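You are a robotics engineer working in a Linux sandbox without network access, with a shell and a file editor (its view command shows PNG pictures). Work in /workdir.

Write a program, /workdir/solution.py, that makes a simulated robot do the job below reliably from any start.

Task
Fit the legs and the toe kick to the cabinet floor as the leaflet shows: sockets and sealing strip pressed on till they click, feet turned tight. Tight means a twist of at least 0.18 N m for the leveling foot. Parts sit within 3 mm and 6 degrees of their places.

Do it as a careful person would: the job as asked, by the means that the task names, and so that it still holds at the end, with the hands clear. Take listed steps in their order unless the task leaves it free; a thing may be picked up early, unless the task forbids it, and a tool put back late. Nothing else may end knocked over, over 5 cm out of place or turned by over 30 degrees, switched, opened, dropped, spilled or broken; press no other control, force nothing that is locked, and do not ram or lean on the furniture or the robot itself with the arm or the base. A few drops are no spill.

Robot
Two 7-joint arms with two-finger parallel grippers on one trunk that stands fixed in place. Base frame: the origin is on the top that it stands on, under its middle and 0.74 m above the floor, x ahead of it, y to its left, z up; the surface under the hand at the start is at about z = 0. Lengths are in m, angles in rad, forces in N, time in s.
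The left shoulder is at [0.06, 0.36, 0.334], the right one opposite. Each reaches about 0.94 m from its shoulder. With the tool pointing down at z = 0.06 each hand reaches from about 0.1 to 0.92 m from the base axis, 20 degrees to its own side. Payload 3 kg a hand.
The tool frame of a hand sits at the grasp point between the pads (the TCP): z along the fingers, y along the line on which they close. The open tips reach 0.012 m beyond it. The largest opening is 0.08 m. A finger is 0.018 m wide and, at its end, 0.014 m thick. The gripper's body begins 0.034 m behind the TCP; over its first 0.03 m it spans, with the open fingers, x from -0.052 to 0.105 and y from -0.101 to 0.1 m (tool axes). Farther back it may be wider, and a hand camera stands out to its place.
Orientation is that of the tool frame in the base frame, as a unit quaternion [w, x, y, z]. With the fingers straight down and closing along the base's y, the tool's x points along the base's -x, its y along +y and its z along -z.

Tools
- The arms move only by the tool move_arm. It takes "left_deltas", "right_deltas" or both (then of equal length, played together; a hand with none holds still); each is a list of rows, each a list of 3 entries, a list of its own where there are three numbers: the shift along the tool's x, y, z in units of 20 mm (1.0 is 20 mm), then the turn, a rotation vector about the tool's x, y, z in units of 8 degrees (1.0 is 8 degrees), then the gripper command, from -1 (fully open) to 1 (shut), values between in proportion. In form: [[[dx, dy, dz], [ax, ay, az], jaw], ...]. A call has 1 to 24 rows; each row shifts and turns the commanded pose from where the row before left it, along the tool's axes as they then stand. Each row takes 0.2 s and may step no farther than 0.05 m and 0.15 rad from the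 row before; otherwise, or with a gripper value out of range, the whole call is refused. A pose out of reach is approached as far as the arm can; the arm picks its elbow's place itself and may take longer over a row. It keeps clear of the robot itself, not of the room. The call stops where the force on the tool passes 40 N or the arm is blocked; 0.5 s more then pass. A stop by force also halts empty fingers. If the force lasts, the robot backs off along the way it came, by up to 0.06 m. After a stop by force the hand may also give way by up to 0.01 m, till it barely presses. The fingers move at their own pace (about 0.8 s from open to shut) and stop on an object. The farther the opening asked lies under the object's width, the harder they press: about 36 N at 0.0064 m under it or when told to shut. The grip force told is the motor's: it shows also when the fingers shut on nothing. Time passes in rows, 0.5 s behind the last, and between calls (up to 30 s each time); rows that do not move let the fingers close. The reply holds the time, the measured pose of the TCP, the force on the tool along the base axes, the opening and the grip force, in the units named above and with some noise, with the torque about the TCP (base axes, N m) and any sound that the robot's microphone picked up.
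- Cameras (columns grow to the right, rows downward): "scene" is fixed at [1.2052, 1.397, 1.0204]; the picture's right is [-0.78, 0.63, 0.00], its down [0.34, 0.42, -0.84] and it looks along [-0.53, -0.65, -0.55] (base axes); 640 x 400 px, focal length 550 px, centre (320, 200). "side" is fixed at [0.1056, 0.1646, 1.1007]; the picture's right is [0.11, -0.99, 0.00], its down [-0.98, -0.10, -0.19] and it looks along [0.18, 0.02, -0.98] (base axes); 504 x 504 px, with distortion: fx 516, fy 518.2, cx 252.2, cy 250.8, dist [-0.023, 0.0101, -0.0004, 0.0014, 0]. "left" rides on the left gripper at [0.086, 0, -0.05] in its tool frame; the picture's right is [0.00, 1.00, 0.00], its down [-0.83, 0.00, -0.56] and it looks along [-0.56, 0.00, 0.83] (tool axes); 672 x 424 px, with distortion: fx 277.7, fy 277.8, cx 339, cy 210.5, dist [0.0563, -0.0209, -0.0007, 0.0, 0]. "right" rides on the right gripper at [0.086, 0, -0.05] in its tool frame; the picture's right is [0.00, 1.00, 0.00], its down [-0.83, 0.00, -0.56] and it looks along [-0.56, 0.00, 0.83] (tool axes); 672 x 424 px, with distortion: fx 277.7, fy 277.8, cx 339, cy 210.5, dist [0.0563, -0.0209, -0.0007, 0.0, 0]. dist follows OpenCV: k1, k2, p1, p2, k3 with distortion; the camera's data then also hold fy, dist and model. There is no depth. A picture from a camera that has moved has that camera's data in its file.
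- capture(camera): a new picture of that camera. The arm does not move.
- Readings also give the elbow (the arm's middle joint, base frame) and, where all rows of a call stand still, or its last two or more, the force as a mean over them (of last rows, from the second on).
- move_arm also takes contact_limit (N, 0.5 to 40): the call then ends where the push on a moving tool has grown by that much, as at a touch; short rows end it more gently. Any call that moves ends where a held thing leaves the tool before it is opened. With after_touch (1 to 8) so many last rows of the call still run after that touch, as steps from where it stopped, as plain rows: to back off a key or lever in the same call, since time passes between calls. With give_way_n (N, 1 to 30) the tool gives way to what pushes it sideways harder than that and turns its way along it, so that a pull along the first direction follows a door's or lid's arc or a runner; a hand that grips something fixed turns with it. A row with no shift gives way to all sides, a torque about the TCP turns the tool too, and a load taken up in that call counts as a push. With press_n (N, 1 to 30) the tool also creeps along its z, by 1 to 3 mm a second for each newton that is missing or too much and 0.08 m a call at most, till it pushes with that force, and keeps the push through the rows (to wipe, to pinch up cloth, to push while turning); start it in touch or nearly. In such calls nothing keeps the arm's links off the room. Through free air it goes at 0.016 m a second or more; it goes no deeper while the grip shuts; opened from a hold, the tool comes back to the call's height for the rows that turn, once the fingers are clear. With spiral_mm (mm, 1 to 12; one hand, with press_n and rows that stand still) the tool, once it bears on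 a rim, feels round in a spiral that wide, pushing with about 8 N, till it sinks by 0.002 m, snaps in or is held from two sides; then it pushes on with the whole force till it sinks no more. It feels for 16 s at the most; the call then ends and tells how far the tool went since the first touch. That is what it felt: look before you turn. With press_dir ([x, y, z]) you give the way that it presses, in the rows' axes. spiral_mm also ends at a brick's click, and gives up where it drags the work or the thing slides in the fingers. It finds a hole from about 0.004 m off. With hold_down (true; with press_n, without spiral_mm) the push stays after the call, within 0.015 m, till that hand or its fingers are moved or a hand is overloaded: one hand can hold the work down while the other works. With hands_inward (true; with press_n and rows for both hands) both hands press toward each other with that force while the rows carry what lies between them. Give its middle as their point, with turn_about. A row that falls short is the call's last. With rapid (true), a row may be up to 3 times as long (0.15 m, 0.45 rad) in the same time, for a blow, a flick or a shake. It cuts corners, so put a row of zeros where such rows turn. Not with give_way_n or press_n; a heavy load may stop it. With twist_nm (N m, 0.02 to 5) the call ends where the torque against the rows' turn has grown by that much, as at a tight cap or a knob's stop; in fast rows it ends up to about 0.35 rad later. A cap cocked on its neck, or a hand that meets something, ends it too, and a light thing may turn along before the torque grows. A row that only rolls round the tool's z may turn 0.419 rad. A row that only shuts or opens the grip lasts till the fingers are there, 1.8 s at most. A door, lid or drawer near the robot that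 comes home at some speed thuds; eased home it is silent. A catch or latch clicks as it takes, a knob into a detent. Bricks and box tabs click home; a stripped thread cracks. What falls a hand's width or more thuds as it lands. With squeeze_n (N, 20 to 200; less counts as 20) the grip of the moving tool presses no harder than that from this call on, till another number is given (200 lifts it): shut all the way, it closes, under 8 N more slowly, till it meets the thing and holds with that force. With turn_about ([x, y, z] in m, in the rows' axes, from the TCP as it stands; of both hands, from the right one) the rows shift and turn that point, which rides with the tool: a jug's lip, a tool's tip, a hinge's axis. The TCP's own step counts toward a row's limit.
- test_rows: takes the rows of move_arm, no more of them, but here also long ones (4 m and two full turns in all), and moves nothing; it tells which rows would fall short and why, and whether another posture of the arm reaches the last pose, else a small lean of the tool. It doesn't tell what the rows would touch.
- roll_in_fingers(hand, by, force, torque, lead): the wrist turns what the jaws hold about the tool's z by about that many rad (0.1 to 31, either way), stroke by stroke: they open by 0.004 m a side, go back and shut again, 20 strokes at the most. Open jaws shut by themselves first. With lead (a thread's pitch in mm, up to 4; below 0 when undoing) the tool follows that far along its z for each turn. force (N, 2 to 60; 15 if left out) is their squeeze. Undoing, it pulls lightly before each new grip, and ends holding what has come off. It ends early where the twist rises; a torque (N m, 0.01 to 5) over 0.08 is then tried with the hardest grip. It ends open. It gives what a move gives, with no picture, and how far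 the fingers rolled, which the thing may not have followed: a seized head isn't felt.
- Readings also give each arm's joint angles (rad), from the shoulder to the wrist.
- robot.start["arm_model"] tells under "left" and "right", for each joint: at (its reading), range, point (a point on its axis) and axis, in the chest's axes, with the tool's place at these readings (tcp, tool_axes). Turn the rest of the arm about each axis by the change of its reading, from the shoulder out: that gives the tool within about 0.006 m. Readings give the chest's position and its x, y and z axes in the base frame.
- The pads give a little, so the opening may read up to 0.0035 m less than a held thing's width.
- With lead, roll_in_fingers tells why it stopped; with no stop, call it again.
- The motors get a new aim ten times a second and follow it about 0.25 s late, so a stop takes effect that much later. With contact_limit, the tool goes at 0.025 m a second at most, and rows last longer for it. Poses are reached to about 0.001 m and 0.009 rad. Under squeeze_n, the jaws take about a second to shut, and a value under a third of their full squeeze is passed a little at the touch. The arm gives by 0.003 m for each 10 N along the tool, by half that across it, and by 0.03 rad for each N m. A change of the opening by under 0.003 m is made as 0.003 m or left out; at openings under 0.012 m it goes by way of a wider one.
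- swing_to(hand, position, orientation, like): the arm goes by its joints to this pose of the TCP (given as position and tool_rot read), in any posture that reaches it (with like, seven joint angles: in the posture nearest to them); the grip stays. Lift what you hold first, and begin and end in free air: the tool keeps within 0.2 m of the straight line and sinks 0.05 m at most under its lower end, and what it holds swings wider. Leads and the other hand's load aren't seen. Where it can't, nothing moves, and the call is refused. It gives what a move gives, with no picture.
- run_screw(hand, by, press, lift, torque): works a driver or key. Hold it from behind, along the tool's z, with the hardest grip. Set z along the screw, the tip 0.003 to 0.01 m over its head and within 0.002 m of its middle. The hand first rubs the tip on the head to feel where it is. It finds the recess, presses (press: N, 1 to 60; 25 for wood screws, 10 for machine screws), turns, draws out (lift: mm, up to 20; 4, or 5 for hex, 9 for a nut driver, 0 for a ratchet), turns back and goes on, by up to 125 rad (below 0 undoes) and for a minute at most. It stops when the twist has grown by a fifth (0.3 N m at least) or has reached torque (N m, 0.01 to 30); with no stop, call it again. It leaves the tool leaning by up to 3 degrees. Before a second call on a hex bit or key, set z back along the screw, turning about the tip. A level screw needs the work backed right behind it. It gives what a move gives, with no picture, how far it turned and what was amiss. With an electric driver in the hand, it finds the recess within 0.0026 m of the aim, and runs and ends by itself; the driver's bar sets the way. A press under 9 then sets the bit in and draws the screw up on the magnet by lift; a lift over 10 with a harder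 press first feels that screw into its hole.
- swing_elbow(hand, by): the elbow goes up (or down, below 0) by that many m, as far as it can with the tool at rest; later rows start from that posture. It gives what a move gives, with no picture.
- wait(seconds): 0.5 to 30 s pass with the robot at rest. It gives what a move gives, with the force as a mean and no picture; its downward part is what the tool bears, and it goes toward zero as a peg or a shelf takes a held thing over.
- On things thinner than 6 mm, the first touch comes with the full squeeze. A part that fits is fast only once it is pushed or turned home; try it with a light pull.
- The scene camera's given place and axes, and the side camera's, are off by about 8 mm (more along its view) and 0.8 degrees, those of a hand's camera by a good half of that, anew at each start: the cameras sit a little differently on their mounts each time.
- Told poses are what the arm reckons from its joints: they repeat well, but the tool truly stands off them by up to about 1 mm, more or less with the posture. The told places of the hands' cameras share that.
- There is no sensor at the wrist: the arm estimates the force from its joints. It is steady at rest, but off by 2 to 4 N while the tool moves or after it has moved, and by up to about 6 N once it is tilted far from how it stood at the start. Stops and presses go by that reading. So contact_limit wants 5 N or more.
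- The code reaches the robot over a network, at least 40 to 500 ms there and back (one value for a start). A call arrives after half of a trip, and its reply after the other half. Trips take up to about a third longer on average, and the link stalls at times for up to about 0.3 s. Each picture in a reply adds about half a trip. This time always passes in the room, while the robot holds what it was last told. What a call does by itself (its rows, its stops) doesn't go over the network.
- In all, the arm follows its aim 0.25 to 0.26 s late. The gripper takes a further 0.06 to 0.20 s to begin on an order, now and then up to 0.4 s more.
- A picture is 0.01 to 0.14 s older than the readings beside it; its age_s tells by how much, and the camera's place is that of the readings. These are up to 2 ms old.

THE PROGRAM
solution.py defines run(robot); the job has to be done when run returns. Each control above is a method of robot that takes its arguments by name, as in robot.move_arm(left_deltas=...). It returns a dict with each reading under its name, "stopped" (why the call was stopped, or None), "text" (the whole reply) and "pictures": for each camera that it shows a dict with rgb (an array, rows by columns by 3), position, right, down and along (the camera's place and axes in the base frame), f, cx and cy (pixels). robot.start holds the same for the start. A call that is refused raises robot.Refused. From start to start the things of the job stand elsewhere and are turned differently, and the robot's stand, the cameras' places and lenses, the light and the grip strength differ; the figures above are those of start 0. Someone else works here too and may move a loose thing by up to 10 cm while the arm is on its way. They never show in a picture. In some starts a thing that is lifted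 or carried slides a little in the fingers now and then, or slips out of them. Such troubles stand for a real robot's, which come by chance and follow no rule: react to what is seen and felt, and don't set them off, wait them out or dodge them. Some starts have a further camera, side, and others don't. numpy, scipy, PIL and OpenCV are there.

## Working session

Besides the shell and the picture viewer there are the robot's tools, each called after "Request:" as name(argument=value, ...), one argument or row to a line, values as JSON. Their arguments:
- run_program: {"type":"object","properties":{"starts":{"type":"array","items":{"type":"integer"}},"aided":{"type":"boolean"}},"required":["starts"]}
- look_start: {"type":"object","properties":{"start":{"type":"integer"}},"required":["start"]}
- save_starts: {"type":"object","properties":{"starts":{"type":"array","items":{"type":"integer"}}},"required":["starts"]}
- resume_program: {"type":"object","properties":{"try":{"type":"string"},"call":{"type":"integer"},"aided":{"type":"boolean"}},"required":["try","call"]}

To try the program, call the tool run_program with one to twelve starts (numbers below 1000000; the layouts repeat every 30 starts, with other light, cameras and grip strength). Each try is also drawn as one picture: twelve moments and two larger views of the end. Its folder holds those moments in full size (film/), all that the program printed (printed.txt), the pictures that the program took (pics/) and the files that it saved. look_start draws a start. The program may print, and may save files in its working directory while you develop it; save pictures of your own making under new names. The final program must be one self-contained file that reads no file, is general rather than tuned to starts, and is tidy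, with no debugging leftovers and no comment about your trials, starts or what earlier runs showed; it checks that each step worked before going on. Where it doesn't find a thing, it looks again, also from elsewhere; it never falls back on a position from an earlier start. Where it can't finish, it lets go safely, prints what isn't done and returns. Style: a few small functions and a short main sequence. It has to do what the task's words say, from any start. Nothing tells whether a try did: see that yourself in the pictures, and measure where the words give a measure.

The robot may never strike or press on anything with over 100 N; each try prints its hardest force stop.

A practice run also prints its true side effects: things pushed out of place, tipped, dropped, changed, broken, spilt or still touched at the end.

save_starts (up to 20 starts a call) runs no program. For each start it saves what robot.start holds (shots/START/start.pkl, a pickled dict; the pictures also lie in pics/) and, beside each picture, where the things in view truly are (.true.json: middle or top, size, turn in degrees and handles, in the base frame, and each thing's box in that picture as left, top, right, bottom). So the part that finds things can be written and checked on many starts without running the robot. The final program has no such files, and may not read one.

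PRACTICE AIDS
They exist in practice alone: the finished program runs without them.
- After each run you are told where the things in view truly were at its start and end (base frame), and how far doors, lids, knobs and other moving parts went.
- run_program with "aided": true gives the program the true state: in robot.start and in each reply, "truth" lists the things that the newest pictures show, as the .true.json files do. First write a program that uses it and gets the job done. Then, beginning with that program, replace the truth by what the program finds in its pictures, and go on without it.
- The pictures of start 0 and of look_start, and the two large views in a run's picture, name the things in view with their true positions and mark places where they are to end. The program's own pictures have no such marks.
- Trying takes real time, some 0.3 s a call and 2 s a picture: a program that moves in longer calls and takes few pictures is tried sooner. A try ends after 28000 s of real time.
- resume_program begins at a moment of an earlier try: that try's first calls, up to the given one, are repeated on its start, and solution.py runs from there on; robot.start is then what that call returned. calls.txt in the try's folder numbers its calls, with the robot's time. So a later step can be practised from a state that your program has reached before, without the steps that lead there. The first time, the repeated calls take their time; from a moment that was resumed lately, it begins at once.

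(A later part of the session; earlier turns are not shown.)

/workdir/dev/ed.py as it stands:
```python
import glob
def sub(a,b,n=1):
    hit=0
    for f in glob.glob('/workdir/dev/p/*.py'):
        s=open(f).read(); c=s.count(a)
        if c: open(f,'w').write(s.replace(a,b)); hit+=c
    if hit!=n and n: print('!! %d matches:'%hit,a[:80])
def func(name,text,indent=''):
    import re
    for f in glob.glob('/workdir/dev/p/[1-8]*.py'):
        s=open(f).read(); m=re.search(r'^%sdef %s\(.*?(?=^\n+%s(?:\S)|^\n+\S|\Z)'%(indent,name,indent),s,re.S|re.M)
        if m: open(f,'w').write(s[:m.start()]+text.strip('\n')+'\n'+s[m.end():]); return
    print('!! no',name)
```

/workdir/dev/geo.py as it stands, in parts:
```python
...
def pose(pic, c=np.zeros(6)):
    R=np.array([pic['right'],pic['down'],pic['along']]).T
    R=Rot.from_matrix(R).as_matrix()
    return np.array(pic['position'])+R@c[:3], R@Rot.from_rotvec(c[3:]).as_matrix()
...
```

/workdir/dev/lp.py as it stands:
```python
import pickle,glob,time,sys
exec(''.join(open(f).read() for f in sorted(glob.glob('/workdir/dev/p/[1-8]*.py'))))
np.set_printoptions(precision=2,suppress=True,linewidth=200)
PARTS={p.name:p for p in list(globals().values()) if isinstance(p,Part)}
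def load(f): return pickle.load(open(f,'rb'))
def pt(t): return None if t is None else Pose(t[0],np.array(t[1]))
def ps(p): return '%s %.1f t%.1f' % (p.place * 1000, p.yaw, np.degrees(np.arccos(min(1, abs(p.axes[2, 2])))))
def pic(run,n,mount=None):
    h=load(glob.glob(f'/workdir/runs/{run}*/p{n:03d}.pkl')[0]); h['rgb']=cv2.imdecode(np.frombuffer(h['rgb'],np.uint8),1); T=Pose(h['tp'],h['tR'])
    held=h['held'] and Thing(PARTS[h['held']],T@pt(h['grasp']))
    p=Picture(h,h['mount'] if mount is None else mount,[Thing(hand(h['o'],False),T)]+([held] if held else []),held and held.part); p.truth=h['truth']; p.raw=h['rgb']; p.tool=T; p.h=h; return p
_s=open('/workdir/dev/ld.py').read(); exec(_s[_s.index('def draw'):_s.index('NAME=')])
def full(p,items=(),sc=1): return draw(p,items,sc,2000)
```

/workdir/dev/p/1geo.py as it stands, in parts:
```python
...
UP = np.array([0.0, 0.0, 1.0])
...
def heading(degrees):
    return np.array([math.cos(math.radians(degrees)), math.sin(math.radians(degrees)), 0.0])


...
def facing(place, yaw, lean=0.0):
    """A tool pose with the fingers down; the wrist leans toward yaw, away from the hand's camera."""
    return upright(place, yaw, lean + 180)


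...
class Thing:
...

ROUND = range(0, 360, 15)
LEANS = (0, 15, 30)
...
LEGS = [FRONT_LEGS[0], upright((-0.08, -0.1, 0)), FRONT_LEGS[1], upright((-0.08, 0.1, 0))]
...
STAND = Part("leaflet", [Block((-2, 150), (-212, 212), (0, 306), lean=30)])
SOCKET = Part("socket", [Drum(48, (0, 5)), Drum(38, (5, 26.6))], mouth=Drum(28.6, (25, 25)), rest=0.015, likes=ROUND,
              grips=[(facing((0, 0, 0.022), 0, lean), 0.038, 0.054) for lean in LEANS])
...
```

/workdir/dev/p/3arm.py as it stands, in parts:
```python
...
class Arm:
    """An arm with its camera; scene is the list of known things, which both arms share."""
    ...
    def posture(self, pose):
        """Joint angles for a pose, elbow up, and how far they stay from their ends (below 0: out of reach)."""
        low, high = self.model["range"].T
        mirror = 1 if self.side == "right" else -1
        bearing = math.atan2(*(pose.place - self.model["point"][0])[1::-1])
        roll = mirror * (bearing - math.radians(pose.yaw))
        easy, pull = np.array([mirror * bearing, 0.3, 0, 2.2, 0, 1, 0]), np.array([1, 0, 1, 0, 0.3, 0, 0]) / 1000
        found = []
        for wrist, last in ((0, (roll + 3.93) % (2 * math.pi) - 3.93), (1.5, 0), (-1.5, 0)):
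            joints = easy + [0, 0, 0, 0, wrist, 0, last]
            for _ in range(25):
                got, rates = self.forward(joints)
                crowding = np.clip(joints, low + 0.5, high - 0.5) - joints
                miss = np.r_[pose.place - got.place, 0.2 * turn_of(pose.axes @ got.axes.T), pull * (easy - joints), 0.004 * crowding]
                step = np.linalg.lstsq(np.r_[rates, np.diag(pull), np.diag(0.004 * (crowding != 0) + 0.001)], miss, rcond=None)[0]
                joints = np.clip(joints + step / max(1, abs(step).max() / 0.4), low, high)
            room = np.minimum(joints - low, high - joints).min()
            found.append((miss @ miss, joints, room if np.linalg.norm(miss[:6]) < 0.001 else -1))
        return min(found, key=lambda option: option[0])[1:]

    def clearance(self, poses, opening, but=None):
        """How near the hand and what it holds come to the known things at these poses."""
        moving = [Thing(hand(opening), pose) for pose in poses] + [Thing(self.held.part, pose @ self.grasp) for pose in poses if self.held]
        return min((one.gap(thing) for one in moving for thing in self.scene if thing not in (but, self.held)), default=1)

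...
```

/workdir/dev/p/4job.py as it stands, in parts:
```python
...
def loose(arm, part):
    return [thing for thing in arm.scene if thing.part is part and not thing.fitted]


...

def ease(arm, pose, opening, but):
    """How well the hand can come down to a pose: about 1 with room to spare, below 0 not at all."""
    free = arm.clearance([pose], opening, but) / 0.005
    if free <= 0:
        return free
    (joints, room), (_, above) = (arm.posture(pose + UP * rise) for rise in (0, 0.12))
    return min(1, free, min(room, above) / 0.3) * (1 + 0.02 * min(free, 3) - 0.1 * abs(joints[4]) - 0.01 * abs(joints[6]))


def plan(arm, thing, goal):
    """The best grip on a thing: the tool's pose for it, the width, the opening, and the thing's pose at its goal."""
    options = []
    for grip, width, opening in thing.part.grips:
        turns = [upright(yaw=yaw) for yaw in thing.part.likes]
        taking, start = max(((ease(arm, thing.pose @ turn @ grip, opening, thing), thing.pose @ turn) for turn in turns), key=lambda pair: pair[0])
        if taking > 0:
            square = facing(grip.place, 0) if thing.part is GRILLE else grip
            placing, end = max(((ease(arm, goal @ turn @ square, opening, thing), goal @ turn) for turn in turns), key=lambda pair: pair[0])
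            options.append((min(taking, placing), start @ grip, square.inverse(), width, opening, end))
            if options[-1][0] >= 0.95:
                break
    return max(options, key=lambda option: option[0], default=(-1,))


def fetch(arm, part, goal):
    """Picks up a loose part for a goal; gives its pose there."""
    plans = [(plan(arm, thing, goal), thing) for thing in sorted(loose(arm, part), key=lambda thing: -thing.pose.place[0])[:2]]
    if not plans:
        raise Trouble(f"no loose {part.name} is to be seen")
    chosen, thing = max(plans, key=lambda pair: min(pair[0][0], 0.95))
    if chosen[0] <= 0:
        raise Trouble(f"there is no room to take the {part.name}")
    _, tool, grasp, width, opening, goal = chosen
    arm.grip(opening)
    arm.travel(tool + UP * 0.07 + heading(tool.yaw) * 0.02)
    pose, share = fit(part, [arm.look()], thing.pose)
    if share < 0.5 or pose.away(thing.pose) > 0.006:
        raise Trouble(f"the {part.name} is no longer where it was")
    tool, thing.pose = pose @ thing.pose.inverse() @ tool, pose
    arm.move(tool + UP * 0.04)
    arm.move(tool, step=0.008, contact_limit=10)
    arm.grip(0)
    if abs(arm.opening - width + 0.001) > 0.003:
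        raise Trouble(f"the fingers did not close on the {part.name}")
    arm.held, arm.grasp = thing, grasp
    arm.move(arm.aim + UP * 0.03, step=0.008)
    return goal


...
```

Request:
run_program(
  starts=[3],
  aided=true,
)

```text
start 3: the program ran to its end; ended at 226 s after 109 calls; force stops 0; side effects: none; picture: runs/046_start3/film.png
truly, at the start (base frame, m): leg tube middle [0.26, 0.54, 0.038], turned 0.0 degrees; leg tube middle [0.325, 0.54, 0.038], turned 0.0 degrees; leg tube middle [0.39, 0.54, 0.038], turned 0.0 degrees; leg tube middle [0.455, 0.54, 0.038], turned 0.0 degrees; toe kick clip middle [0.169, 0.543, 0.012], turned -76.0 degrees; toe kick clip middle [0.361, 0.602, 0.012], turned -90.0 degrees; toe kick middle [0.38, -0.146, 0.046], turned -180.0 degrees; vent grille middle [0.564, 0.597, 0.025], turned 6.0 degrees; leg socket middle [0.26, 0.46, 0.023], turned 0.0 degrees; leveling foot middle [0.255, -0.06, 0.022], turned 0.0 degrees; leg socket middle [0.325, 0.46, 0.023], turned 0.0 degrees; leveling foot middle [0.332, -0.06, 0.022], turned 0.0 degrees; leg socket middle [0.39, 0.46, 0.023], turned 0.0 degrees; leveling foot middle [0.409, -0.06, 0.022], turned 0.0 degrees; leg socket middle [0.455, 0.46, 0.023], turned 0.0 degrees; leveling foot middle [0.486, -0.06, 0.022], turned 0.0 degrees
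truly, at the end (base frame, m): leg tube middle [0.26, 0.54, 0.038], turned 0.0 degrees; leg tube middle [0.325, 0.54, 0.038], turned 0.0 degrees; leg tube middle [0.39, 0.54, 0.038], turned 0.0 degrees; leg tube middle [0.455, 0.54, 0.038], turned 0.0 degrees; toe kick clip middle [0.169, 0.543, 0.012], turned -76.0 degrees; toe kick clip middle [0.361, 0.602, 0.012], turned -90.0 degrees; toe kick middle [0.38, -0.146, 0.046], turned -180.0 degrees; vent grille middle [0.564, 0.597, 0.025], turned 6.0 degrees; leg socket middle [0.26, 0.46, 0.023], turned 0.0 degrees; leveling foot middle [0.255, -0.06, 0.022], turned 0.0 degrees; leg socket middle [0.325, 0.46, 0.023], turned 0.0 degrees; leveling foot middle [0.332, -0.06, 0.022], turned 0.0 degrees; leg socket middle [0.263, 0.095, 0.026], turned 15.0 degrees; leveling foot middle [0.409, -0.06, 0.022], turned 0.0 degrees; leg socket middle [0.423, 0.095, 0.026], turned 15.0 degrees; leveling foot middle [0.486, -0.06, 0.022], turned 0.0 degrees
  -214.9   12. ] -0.2 t0.0
    {'foot': 4, 'toe kick': 1, 'sealing strip': 1}
   p17 find_floor leaflet 0.97 d [-6.3  2.6  0. ] [0.  0.  0.3] -> [526.1 259.4   0. ] 6.4 t0.0 
   floor [341.5 196.8  18. ] -0.1 t0.0 [  2.9  -3.1 -12.4  -2.4  -0.9  -4.4]
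    leaflet [526.1 259.4   0. ] 6.4 t0.0
    clip [350.7 602.9   0. ] -0.5 t0.0
    clip [159.1 542.    0. ] 14.0 t0.0
    grille [563.  597.8   0. ] 5.8 t0.0
    {'socket': 4, 'tube': 4, 'clip': 2, 'grille': 1}
STEP 1 fit_socket call 48 real 130 cpu 56
   plan 1.02 [454.2 460.6  37. ] -45.0 t0.0 w 0.038 to -30
   plan 0.45 [389.2 460.6  37. ] 120.0 t0.0 w 0.038 to -30
   p22 fetch socket 0.95 d [0.3 0.  0. ] [0. 0. 0.] -> [454.5 460.6  15. ] -0.0 t0.0 TRUE [0.455, 0.46, 0.023] y0.0 t0 z[0.003, 0.042]
    grip 37.4 33.1
   p23 offer socket 0.86 d [1.2 1.5 0.8] [0.2 1.4 0. ] -> [452.2  80.8  65.3] -30.3 t1.3 TRUE [0.454, 0.079, 0.072] y15.0 t0 z[0.052, 0.091]
   p23 offer hole 1.00 d [ 0.3 -0.3  0. ] [0. 0. 0.] -> [421.6  96.3  18. ] -0.1 t0.0 
    #71 move_arm ['heard: snap']
    press True off [-0.3  0.4  1.3] f [ 0.9  2.  -2. ]
STEP 2 fit_socket call 74 real 166 cpu 61
   plan 0.91 [389.2 460.6  37. ] -60.0 t30.0 w 0.038 to -45
   plan 0.16 [324.1 460.8  37. ] -120.0 t15.0 w 0.038 to -45
   p24 fetch socket 0.96 d [0.7 0.1 0. ] [0. 0. 0.] -> [389.9 460.7  15. ] -0.0 t0.0 TRUE [0.39, 0.46, 0.023] y0.0 t0 z[0.003, 0.042]
    grip 38.5 32.2
   p25 offer socket 0.93 d [0.4 1.2 0.4] [-0.1  0.4 -0. ] -> [286.8  72.5  65.5] -45.2 t0.3 TRUE [0.287, 0.071, 0.073] y15.0 t0 z[0.053, 0.092]
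   p25 offer hole 1.00 d [ 0.5 -0.3  0. ] [0. 0. 0.] -> [261.9  96.6  18. ] -0.1 t0.0 
    #98 move_arm ['heard: snap']
    press True off [ 0.3 -0.   0.2] f [ 1.5  2.3 -1.1]
STEP 3 fit_socket call 101 real 208 cpu 71
   plan 0.30 [324.1 460.8  37. ] -60.0 t30.0 w 0.038 to -15
   plan 0.30 [259.  460.9  37. ] -120.0 t15.0 w 0.038 to -15
   p26 fetch socket 0.98 d [ 0.4 -0.3  0. ] [0. 0. 0.] -> [259.4 460.6  15. ] -0.0 t0.0 TRUE [0.26, 0.46, 0.023] y0.0 t0 z[0.003, 0.042]
    #107 move_arm ["left hand out of reach, approached as far as the arm can: row 1 (row 1: the arm would meet the robot's body; short by 0.011 m and 0.0 rad)"]
FAILED 3 fit_socket Trouble('the left arm stopped: out of reach') ['run', 'fit_socket', 'fetch', 'move', 'play', 'ended']
[251.1 446.7 101.6] -120.1 t15.2 0.0522 [-1.042, -0.164, 1.244, 3.025, 2.293, -0.127, 2.093]
[ 299.9 -450.3  350. ] 0.0 t0.3 0.0799 [-0.354, -1.011, -0.002, 2.831, -0.005, 1.323, -0.354]
```

```bash
cd /workdir/dev; cat >> lp.py <<'E'
class Rb: pass
def restore(run,k):
    S=load(glob.glob(f'/workdir/runs/{run}*/state{k:02d}.pkl')[0]); rb=Rb(); rb.start=load('/workdir/shots/0/start.pkl'); scene=[]
    for n,p,f in S['scene']: scene.append(Thing(STAND if n=='leaflet' else PARTS[n],pt(p))); scene[-1].fitted=f
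    A=[Arm(rb,s,scene) for s in ('left','right')]
    for a,(j,m,f,aim) in zip(A,S['arms']): a.jaw,a.mount,a.floor,a.aim=j,np.array(m),pt(f),pt(aim)
    return A
E
cat > v13.py <<'E'
from lp import *
L,R=restore('046',3)
def table(th,pl,z,op,leans=(0,10,20,30,40)):
  print(pl); Y=range(-90,181,15); print('   ',' '.join('%11d'%y for y in Y))
  for lean in leans:
    o=[]
    for y in Y:
        p=facing((*pl[:2],z),y,lean); c=L.clearance([p],op,th); j,r=L.posture(p); o.append('%3d/%.2f/%.0f'%(c*1000,max(r,0),abs(j[4])*2)+' ')
    print('%3d'%lean,' '.join(o))
for th in loose(L,SOCKET): table(th,th.pose.place,0.037,0.052)
table(None,(0.263,0.295),0.04,0.052)
E
python3 v13.py
```

```text
[0.26 0.46 0.01]
            -90         -75         -60         -45         -30         -15           0          15          30          45          60          75          90         105         120         135         150         165         180
  0   3/0.26/5    3/0.26/5    2/0.26/5   -3/0.26/5   -3/0.26/5   -3/0.26/5   -3/0.26/5   -3/0.26/5    6/0.26/5    9/0.26/5    3/0.26/5    3/0.26/5    3/0.26/5    3/0.26/5    2/0.26/5   -3/0.26/5   -3/0.26/5   -3/0.26/5   -3/0.26/5 
 10   1/0.13/4    1/0.07/4    1/0.04/3   -3/0.02/3   -6/0.00/2   -2/0.00/2   -5/0.00/2   -7/0.00/1    0/0.00/0    7/0.00/1    1/0.00/2    1/0.00/2    1/0.01/3    3/0.03/3   -3/0.05/3   -6/0.09/4   -2/0.19/5   -7/0.16/5   -5/0.16/5 
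 20   0/0.05/4    0/0.04/3    0/0.03/3   -2/0.03/2   -9/0.03/2   -6/0.03/1   -6/0.03/1   -9/0.03/0   -7/0.03/0    6/0.03/1    0/0.03/1   -2/0.03/2   -2/0.03/2   -2/0.03/3   -9/0.03/3   -8/0.24/5   -8/0.06/4   -9/0.08/5   -6/0.08/5 
 30  -1/0.02/4   -3/0.04/3    0/0.05/3    0/0.08/2  -10/0.10/2  -13/0.12/1   -6/0.14/1  -13/0.15/0  -13/0.15/0   -1/0.14/0    0/0.13/1   -9/0.11/1  -13/0.09/2   -8/0.07/2  -13/0.05/3   -8/0.03/3  -13/0.02/4  -13/0.01/5   -5/0.00/5 
 40  -2/0.02/4   -5/0.06/3   -2/0.10/2    2/0.15/2  -10/0.19/1  -17/0.22/1   -4/0.25/1  -17/0.27/0  -16/0.27/0  -11/0.26/0   -3/0.24/1   -9/0.21/1  -10/0.17/2   -8/0.13/2  -17/0.08/3  -11/0.04/3  -17/0.00/4  -17/0.00/4   -3/0.00/5 
[0.32 0.46 0.01]
            -90         -75         -60         -45         -30         -15           0          15          30          45          60          75          90         105         120         135         150         165         180
  0   3/0.12/2    3/0.12/2    3/0.12/2   -3/0.12/2   -3/0.12/2   -3/0.12/2   -3/0.12/2   -3/0.12/2   -3/0.12/2   -3/0.12/2    3/0.12/2    3/0.12/2    3/0.12/2    3/0.12/2    3/0.12/2   -3/0.12/2   -3/0.30/5   -3/0.30/5   -3/0.30/5 
 10   1/0.18/3    3/0.15/3    5/0.14/2   -3/0.13/2   -6/0.12/2   -2/0.11/1   -5/0.11/1   -7/0.10/0   -2/0.10/0   -6/0.11/1   -3/0.11/1    3/0.12/2    1/0.13/2    1/0.14/2   -3/0.16/3   -6/0.39/5   -2/0.37/5   -7/0.34/5   -5/0.32/5 
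 20   0/0.17/3    3/0.17/3    6/0.17/2   -2/0.17/2   -9/0.19/1   -6/0.20/1   -6/0.20/1   -9/0.21/0   -7/0.21/0   -8/0.20/1   -9/0.19/1   -2/0.18/2   -2/0.17/2   -2/0.17/2   -9/0.17/3   -8/0.18/3   -8/0.20/4   -9/0.24/5   -6/0.23/5 
 30  -1/0.17/3    3/0.18/3    5/0.21/2    0/0.24/2  -10/0.27/1  -13/0.30/1   -6/0.32/1  -13/0.33/0  -13/0.33/0   -9/0.31/1  -13/0.29/1   -9/0.27/1  -13/0.23/2   -8/0.20/2  -12/0.18/3   -8/0.16/3  -13/0.16/4  -13/0.16/5   -5/0.15/5 
 40  -2/0.17/3    3/0.22/3    5/0.27/2    2/0.32/2  -10/0.37/1  -17/0.41/1   -4/0.44/0  -17/0.45/0  -17/0.45/0  -11/0.43/1  -17/0.40/1   -9/0.36/1  -10/0.31/2   -8/0.26/2  -17/0.21/3  -11/0.16/3  -17/0.13/4  -17/0.10/5   -5/0.07/5 
(0.263, 0.295)
            -90         -75         -60         -45         -30         -15           0          15          30          45          60          75          90         105         120         135         150         165         180
  0   9/0.23/5    9/0.23/5    9/0.23/5    9/0.23/5    9/0.23/5    9/0.23/5    9/0.23/5    9/0.23/5    9/0.23/5    9/0.23/5    9/0.23/5    9/0.23/5    9/0.23/5   10/0.23/5    9/0.23/5    9/0.23/5    9/0.23/5    9/0.23/5    9/0.23/5 
 10   7/0.00/3    8/0.00/2    8/0.00/2    8/0.00/1    8/0.00/1    8/0.00/0    8/0.00/1    8/0.00/2    8/0.00/2    8/0.00/3    8/0.00/3    8/0.03/3    8/0.06/4    7/0.16/5    8/0.13/5    8/0.13/5    8/0.13/5    8/0.13/5    8/0.13/5 
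 20   7/0.00/2    7/0.00/2    7/0.00/1    7/0.00/1    7/0.00/0    7/0.00/0    7/0.00/1    7/0.00/1    7/0.00/2    7/0.00/2    7/0.00/3    7/0.00/3    6/0.01/4    7/0.03/4    7/0.04/5    7/0.05/5    7/0.02/6    7/0.01/5    7/0.06/6 
 30   6/0.04/2    7/0.07/2    7/0.09/1    7/0.10/1    7/0.11/0    7/0.12/0    7/0.11/0    7/0.10/1    7/0.08/1    7/0.06/2    7/0.04/2    7/0.02/3    7/0.00/3    6/0.00/4    7/0.00/5    7/0.00/5    7/0.00/6    7/0.00/6    7/0.00/6 
 40   6/0.12/2    6/0.16/1    7/0.19/1    7/0.22/1    7/0.23/0    7/0.24/0    7/0.23/0    7/0.21/1    7/0.18/1    7/0.14/2    7/0.10/2    7/0.06/3    6/0.01/3    6/0.00/4    7/0.00/4    7/0.00/5    7/0.00/6    7/0.00/6    7/0.00/5 
```

```bash
cd /workdir/dev; python3 - <<'E'
from ed import *
sub('''            found.append((miss @ miss, joints, room if np.linalg.norm(miss[:6]) < 0.001 else -1))
''','''            reached = np.linalg.norm(miss[:6]) < 0.001 and abs(joints[4]) < 1.9
            found.append((miss @ miss + (not reached), joints, room if reached else -1))
''')
func('ease','''def ease(arm, pose, opening, but):
    """How well the hand can come down to a pose: above 1 with room to spare, below 0 not at all."""
    free = arm.clearance([pose], opening, but) + 0.001
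    if free <= 0:
        return free
    room = min(arm.posture(pose + UP * rise)[1] for rise in (0, 0.12))
    return min(1, free / 0.003, room / 0.1) * (1 + min(free, 0.015) + min(room, 0.8) / 50)
''')
sub("if options[-1][0] >= 0.95:","if options[-1][0] > 1:")
sub("min(pair[0][0], 0.95))","min(pair[0][0], 1))")
sub("ROUND = range(0, 360, 15)","ROUND = np.arange(0, 360, 7.5)")
E
cat > v13.py <<'E'
from lp import *
L,R=restore('046',3)
def table(th,pl,z,op,leans=(20,25,30,35)):
  print(pl); Y=np.arange(37.5,68,2.5); print('   ',' '.join('%11.1f'%y for y in Y))
  for lean in leans:
    o=[]
    for y in Y:
        p=facing((*pl[:2],z),y,lean); c=L.clearance([p],op,th); j,r=L.posture(p); o.append('%3d/%.2f/%.0f'%(c*1000,max(r,0),abs(j[4])*2)+' ')
    print('%3d'%lean,' '.join(o))
th=min(loose(L,SOCKET),key=lambda t:t.pose.place[0]); table(th,th.pose.place,0.037,0.052);  table(th,th.pose.place,0.04,0.052)
for leg,yaw in zip(LEGS,(112,68,112,75)):
    out=heading(yaw); tube=facing(L.floor(leg(UP*0.062)),yaw,88)
    for p in (tube+UP*0.14+out*0.25,tube+UP*0.12+out*0.03,tube): print(ps(p),*L.posture(p))
    st=facing(R.floor(leg(UP*0.097)),yaw+20,-15); print('R',*R.posture(st),*R.posture(st+UP*0.09+out*-0.2))
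print(L.posture(facing((0.26,0.66,0.22),130,88)))
E
python3 v13.py; grep -h " sw \|^\[" ../runs/03[0-3]_start0/printed.txt | grep "left\|^\[" | head -12
```

```text
[0.26 0.46 0.01]
           37.5        40.0        42.5        45.0        47.5        50.0        52.5        55.0        57.5        60.0        62.5        65.0        67.5
 20   0/0.03/0    2/0.03/0    5/0.03/1    6/0.03/1    6/0.03/1    6/0.03/1    5/0.03/1    4/0.03/1    2/0.03/1    0/0.03/1    0/0.03/1    0/0.03/1    0/0.03/1 
 25  -3/0.09/0   -1/0.09/0    0/0.09/0    3/0.09/1    5/0.09/1    6/0.08/1    4/0.08/1    3/0.08/1    1/0.08/1    0/0.08/1   -1/0.08/1   -1/0.08/1   -1/0.07/1 
 30  -8/0.15/0   -5/0.15/0   -3/0.14/0   -1/0.14/0    0/0.14/1    2/0.14/1    4/0.14/1    1/0.14/1    0/0.13/1    0/0.13/1   -1/0.13/1   -2/0.12/1   -3/0.12/1 
 35 -12/0.21/0  -10/0.21/0   -8/0.20/0   -6/0.20/0   -4/0.20/1   -2/0.20/1    0/0.19/1    0/0.19/1    0/0.19/1   -1/0.18/1   -2/0.18/1   -2/0.18/1   -4/0.17/1 
[0.26 0.46 0.01]
           37.5        40.0        42.5        45.0        47.5        50.0        52.5        55.0        57.5        60.0        62.5        65.0        67.5
 20   1/0.03/0    3/0.03/0    6/0.03/0    8/0.03/1    8/0.03/1    7/0.03/1    6/0.03/1    4/0.03/1    3/0.03/1    1/0.03/1    1/0.03/1    1/0.03/1    1/0.02/1 
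 25  -2/0.09/0    0/0.08/0    2/0.08/0    4/0.08/1    6/0.08/1    7/0.08/1    6/0.08/1    4/0.08/1    2/0.08/1    1/0.07/1    0/0.07/1    0/0.07/1    0/0.07/1 
 30  -6/0.14/0   -4/0.14/0   -2/0.14/0    0/0.14/0    2/0.14/1    4/0.14/1    4/0.13/1    3/0.13/1    1/0.13/1    0/0.13/1    0/0.12/1    0/0.12/1    0/0.12/1 
 35 -10/0.20/0   -8/0.20/0   -6/0.20/0   -4/0.20/0   -2/0.20/1    0/0.19/1    1/0.19/1    1/0.19/1    0/0.18/1    0/0.18/1   -1/0.18/1   -1/0.17/1   -1/0.17/1 
[327.66 328.44 220.  ] 112.0 t88.0 [-0.36 -0.14 -0.37  3.    1.22  1.58  0.28] 0.040335304657192594
[410.08 124.46 200.  ] 112.0 t88.0 [ 0.39  0.03 -0.18  2.87  2.14  1.41  0.2 ] -1
[421.31  96.64  80.  ] 112.0 t88.0 [ 0.37  0.54 -0.1   2.66  2.24  1.61 -0.01] -1
R [ 0.87  0.42 -0.01  2.11  0.46  0.63 -1.82] 0.9295039751367229 [ 0.52  0.11 -0.03  2.27  0.35  0.85 -2.06] 0.7635997149144891
[354.97 328.68 220.  ] 68.0 t88.0 [-0.17  0.23 -0.27  2.48  0.8   1.89  0.26] 0.5541634907422162
[272.55 124.7  200.  ] 68.0 t88.0 [ 0.5   0.06 -0.35  2.84  1.34  1.61  0.23] 0.1941208340879257
[261.31  96.88  80.  ] 68.0 t88.0 [ 0.62  0.57 -0.31  2.66  1.53  1.7  -0.07] 0.37650025274485044
R [ 1.16  0.22  0.04  2.53  0.5   0.16 -0.82] 0.5060539266496051 [ 1.8  -1.06 -1.08  3.04 -1.12  0.84  0.23] -1
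[327.97 528.44 220.  ] 112.0 t88.0 [-0.85  0.23 -0.28  2.49  0.89  1.87  0.29] 0.5507847298762676
[410.38 324.46 200.  ] 112.0 t88.0 [-0.2   0.1  -0.31  2.78  1.44  1.6   0.26] 0.25274999661879827
[421.62 296.64  80.  ] 112.0 t88.0 [-0.11  0.57 -0.27  2.61  1.61  1.68 -0.01] 0.4313762144138553
R [ 1.02  0.85 -0.    1.37  0.33  0.87 -1.49] 0.8768170350136791 [ 0.78  0.42 -0.02  1.84  0.35  0.91 -1.76] 1.2017347134118734
[326.32 538.37 220.  ] 75.0 t88.0 [-0.75  0.43 -0.15  2.14  0.48  2.09  0.2 ] 0.9013115980128741
[269.38 325.86 200.  ] 75.0 t88.0 [-0.18  0.11 -0.4   2.76  0.74  1.77  0.16] 0.27562077505482296
[261.62 296.88  80.  ] 75.0 t88.0 [ 0.05  0.61 -0.43  2.64  0.98  1.7  -0.19] 0.39553939606029376
R [ 1.26  0.61  0.01  1.86  0.22  0.44 -0.58] 1.0153480044005971 [ 1.25 -0.05  0.    2.58  0.27  0.38 -0.65] 0.4562190029100064
(array([-1.24,  0.34, -0.24,  2.3 ,  0.89,  1.93,  0.33]), np.float64(0.7366455694610199))
[ 0.845  0.716  0.475  1.557 -0.131  1.007  1.304]
[ 0.909  0.641  0.429  1.635 -0.307  0.929  1.445]
   sw left t756 [-0.5 -0.1  0.3] [-1.215  0.346 -0.26   2.299  0.888  1.943  0.325] [ 0.02  0.   -0.02 -0.    0.    0.01 -0.01]
[0.26 0.66 0.22] [0.1039, 0.538, 0.6041]
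   sw left t760 [0.1 0.3 0.2] [-1.62  -0.173 -0.07   2.218 -0.012  1.098  0.065] [ 0.07  0.   -0.07 -0.   -0.01  0.    0.01]
[0.0, 0.85, 0.35] [0.053, 0.3858, 0.66]
   sw left t763 [-0.4 -0.3  0.3] [-2.149 -0.295 -0.009  2.086 -0.005  1.347 -0.061] [ 0.01 -0.   -0.01  0.   -0.01 -0.    0.  ]
[-0.2, 0.75, 0.45] [0.066, 0.349, 0.6601]
   sw left t770 [0.2 0.5 0.2] [-1.48  -0.003  0.693  2.025  0.002  1.117  0.002] [-0.69 -0.    0.69  0.    0.   -0.    0.  ]
[0.45, 0.75, 0.35] [0.118, 0.4171, 0.65]
[ 0.517  0.881  0.972  1.595 -0.789  1.098 -1.808] [[ 0.935  0.354 -0.007]
   sw left t837 [ 0.2 -0.4 -0.3] [-1.225  0.346 -0.248  2.3    0.887  1.937  0.328] [ 0.01  0.   -0.01 -0.    0.    0.   -0.  ]
```

```bash
cd /workdir/dev; wc -l p/*.py; cat p/1geo.py
```

```text
  183 p/1geo.py
  105 p/2see.py
  137 p/3arm.py
  310 p/4job.py
   68 p/9dbg.py
  803 total
"""Fits the legs and the toe kick to the cabinet floor. Shapes are given in mm, all else in m and degrees."""
import functools
import itertools
import math

import cv2
import numpy as np
from scipy.spatial.transform import Rotation

UP = np.array([0.0, 0.0, 1.0])


class Trouble(Exception):
    """A step did not go as it should."""


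# ---- Poses and shapes ----

def spin(vector):
    return cv2.Rodrigues(np.asarray(vector, float))[0]


def turn_of(matrix):
    return Rotation.from_matrix(matrix).as_rotvec()


def heading(degrees):
    return np.array([math.cos(math.radians(degrees)), math.sin(math.radians(degrees)), 0.0])


class Pose:
    def __init__(self, place, axes=np.eye(3)):
        self.place, self.axes = np.array(place, float), axes
        self.z, self.yaw = self.place[2], math.degrees(math.atan2(-axes[0, 1], axes[1, 1]))

    def __call__(self, points):
        return self.place + np.asarray(points) @ self.axes.T

    def __matmul__(self, inner):
        return Pose(self(inner.place), self.axes @ inner.axes)

    def __add__(self, shift):
        return Pose(self.place + shift, self.axes)

    def at(self, z):
        return self + UP * (z - self.z)

    def inverse(self):
        return Pose(-self.place @ self.axes, self.axes.T)

    def nudged(self, change):
        return self @ Pose(change[:3], spin(change[3:6]))

    def away(self, other):
        return np.linalg.norm(self.place - other.place)


def upright(place=(0, 0, 0), yaw=0.0, lean=0.0):
    return Pose(place, spin(UP * math.radians(yaw)) @ spin([0, math.radians(lean), 0]))


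def facing(place, yaw, lean=0.0):
    """A tool pose with the fingers down; the wrist leans toward yaw, away from the hand's camera."""
    return upright(place, yaw, lean + 180)


class Block:
    """A box between the given bounds, which may lean toward x."""

    def __init__(self, xs, ys, zs, lean=0):
        bounds = np.array([xs, ys, zs]) / 1000
        self.axes = upright(lean=lean).axes
        self.middle, self.half = self.axes @ bounds.mean(1), np.ptp(bounds, axis=1) / 2

    def distance(self, points):
        return (abs((points - self.middle) @ self.axes) - self.half).max(-1)

    def edges(self, eye):
        """Rows of a point on an edge, the edge's direction and a point on its inner side."""
        rows = []
        for axis, first, second in itertools.product(range(3), (-1, 1), (-1, 1)):
            count = min(math.ceil(self.half[axis] / 0.001), 5 + int(self.half[axis] / 0.005))
            rows += [(np.roll([(2 * i + 1) / count - 1, first, second], axis) * self.half, axis) for i in range(count)]
        return np.array([[*self.middle + self.axes @ out, *self.axes[:, axis], *self.middle] for out, axis in rows])


class Drum:
    """An upright cylinder."""

    def __init__(self, width, zs, x=0, y=0):
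        self.middle, self.radius, self.half = np.array([x, y, np.mean(zs)]) / 1000, width / 2000, np.ptp(zs) / 2000

    def distance(self, points):
        way = points - self.middle
        return np.maximum(np.hypot(way[..., 0], way[..., 1]) - self.radius, abs(way[..., 2]) - self.half)

    def edges(self, eye):
        way = eye - self.middle
        bearing = math.degrees(math.atan2(way[1], way[0]))
        spread = math.degrees(math.acos(self.radius / max(self.radius, np.hypot(*way[:2]))))
        rows = [(heading(angle), z, heading(angle + 90)) for angle in range(0, 360, 10) for z in {-self.half, self.half}]
        rows += [(heading(bearing + side), z, UP) for side in (-spread, spread) for z in np.arange(0.001 - self.half, self.half, 0.003)]
        return np.array([[*self.middle + out * self.radius + UP * z, *along, *self.middle] for out, z, along in rows])


class Part:
    """A shape with what it takes to see and to hold it.

    tint: the mix of red, green and blue in which it stands out; mouth: the dark opening in its top; rest: its height
    as it is laid out; sunk: how much of it may be hidden as it stands; likes: the turns that leave it the same;
    yaws: the turns to search; grips: the tool's pose on it, the width held and the opening to come with."""

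    def __init__(self, name, solids, tint=(-1, 0, 0), mouth=None, rest=0.0, sunk=-1.0, likes=(0,), yaws=(0,), grips=()):
        self.name, self.solids, self.tint, self.mouth, self.rest = name, solids, np.float32(tint), mouth, rest
        self.sunk, self.likes, self.yaws, self.grips = sunk, likes, yaws, grips
        self.points = np.vstack([[*solid.edges(UP)[:, :3], solid.middle] for solid in solids])

    def distance(self, points):
        return np.min([solid.distance(points) for solid in self.solids], 0)

    def outline(self, eye):
        """Rows of point and direction of the edges that stand out, seen from the eye, with the part on their left."""
        rows = np.vstack([solid.edges(eye) for solid in self.solids])
        sight = (eye - rows[:, :3]) / np.linalg.norm(eye - rows[:, :3], axis=1, keepdims=True)
        steps = np.outer((-1, 1), np.geomspace(0.0005, 0.2, 40)).reshape(-1, 1, 1)
        rows = rows[self.distance(rows[:, :3] + steps * sight).min(0) > -0.00005]
        if self.mouth:
            rim = self.mouth.edges(eye)
            rim[:, 6:] += (rim[:, :3] - rim[:, 6:]) * 2 * (self.tint.sum() > 0)
            rows = np.vstack([rows, rim])
        left = (np.cross(rows[:, 3:6], rows[:, 6:] - rows[:, :3]) * (eye - rows[:, :3])).sum(1, keepdims=True)
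        return np.c_[rows[:, :3], rows[:, 3:6] * np.sign(left)]


class Thing:
    def __init__(self, part, pose):
        self.part, self.pose, self.fitted = part, pose, False

    def distance(self, points):
        return self.part.distance(self.pose.inverse()(points))

    def gap(self, other):
        return min(one.distance(two.pose(two.part.points)).min() for one, two in ((self, other), (other, self)))


@functools.cache
def hand(opening, body=True):
    fingers = [Block((-half, half), side * (opening * 500 + np.array(ys)), zs)
               for side in (-1, 1) for half, ys, zs in ((9, (0, 14), (-12, 12)), (11, (3, 26), (-34, -8)))]
    palm = [Block((-20, 20), (-102, 102), (-110, -34)), Block((-52, 105), (-16, 16), (-82, -46)), Block((-50, 50), (-50, 50), (-250, -110))]
    return Part("hand", fingers + palm * body)


ROUND = np.arange(0, 360, 7.5)
LEANS = (0, 15, 30)
FRONT_LEGS = [upright((0.08, -0.1, 0)), upright((0.08, 0.1, 0))]
LEGS = [FRONT_LEGS[0], upright((-0.08, -0.1, 0)), FRONT_LEGS[1], upright((-0.08, 0.1, 0))]
HOLE = Part("hole", [Drum(15, (0, 0))])
HOLES = Part("cabinet floor", [Drum(15, (0, 0), *leg.place[:2] * 1000) for leg in LEGS], rest=0.018, yaws=range(-90, 90, 2))
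BOARD = Part("board", [Block((-124, 146), (-153, 153), (-18, 0)), Block((-15, 35), (-180, 180), (-18, 6))])
RACK = Part("rack", [Block((-36, 36), (-36, 36), (0, 15))])
LEAFLET = Part("leaflet", [Block((0, 3), (-210, 210), (6, 303), lean=30)], (0, 0, 1), yaws=np.arange(-30, 30, 1.5))
STAND = Part("leaflet", [Block((-2, 150), (-212, 212), (0, 306), lean=30)])
SOCKET = Part("socket", [Drum(48, (0, 5)), Drum(38, (5, 26.6))], mouth=Drum(28.6, (25, 25)), rest=0.015, likes=ROUND,
              grips=[(facing((0, 0, 0.022), 0, lean), 0.038, 0.054) for lean in LEANS])
TUBE = Part("tube", [Drum(27.6, (0, 75))], (-1.5, 0, 1), Drum(22, (74.4, 74.4)), sunk=0.045, likes=ROUND,
            grips=[(facing((0, 0, 0.06), 0, lean), 0.028, 0.046) for lean in LEANS])
CLIP = Part("clip", [Drum(37, (0, 16)), Block((18, 34), (-2.5, 2.5), (0, 16)), Block((34, 37), (-8, 8), (0, 20))], (0, 0, 1),
            Drum(29, (16, 16)), yaws=range(0, 360, 10),
            grips=[(facing((x, 0, 0.019), yaw, lean), width, width + 0.011) for lean in LEANS for x, width, yaws in
                   ((0.009, 0.055, (90, -90)), (0, 0.037, (0, 25, -25, 50, -50, 130, -130))) for yaw in yaws])
FOOT = Part("foot", [Drum(53, (25, 37))], (-1.5, 0, 1), rest=0.003, likes=ROUND,
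            grips=[(facing((0, 0, 0.035), 0, lean), 0.054, 0.064) for lean in (12, 0, 24)])
KICK = Part("toe kick", [Block((-152.5, 152.5), (-6, 6), (0, 47)), *(Block((65 * side, 152.5 * side), (-6, 6), (47, 92)) for side in (-1, 1)),
                         *(Block((87 * side, 113 * side), (6, 14), (20, 60)) for side in (-1, 1))], (-1.5, 0, 1), yaws=np.arange(0, 360, 1.5),
            grips=[(facing((-0.073, 0, 0.088), 0), 0.012, 0.04)])
GRILLE = Part("grille", [Block((-65, 65), (-6, 6), (6, 51)), *(Block((-70, 70), (6.5 * side, 8.7 * side), (0, 41)) for side in (-1, 1))],
              (-1.5, 0, 2), likes=(0, 180), yaws=range(-90, 90, 3),
              grips=[(facing((x, 0, 0.044), yaw), 0.017, 0.04 + abs(yaw) / 2000) for yaw in (0, -20, 20, -40, 40) for x in (0, -0.025, 0.025)])
STRIP = Part("sealing strip", [Block((-155, 155), (-8.7, 8.7), (0, 11))], (-2, 0, 2), rest=0.012, likes=(0, 180), yaws=np.arange(-90, 90, 1.5),
             grips=[(facing((0, 0, 0.013), 0), 0.017, 0.04)])
```

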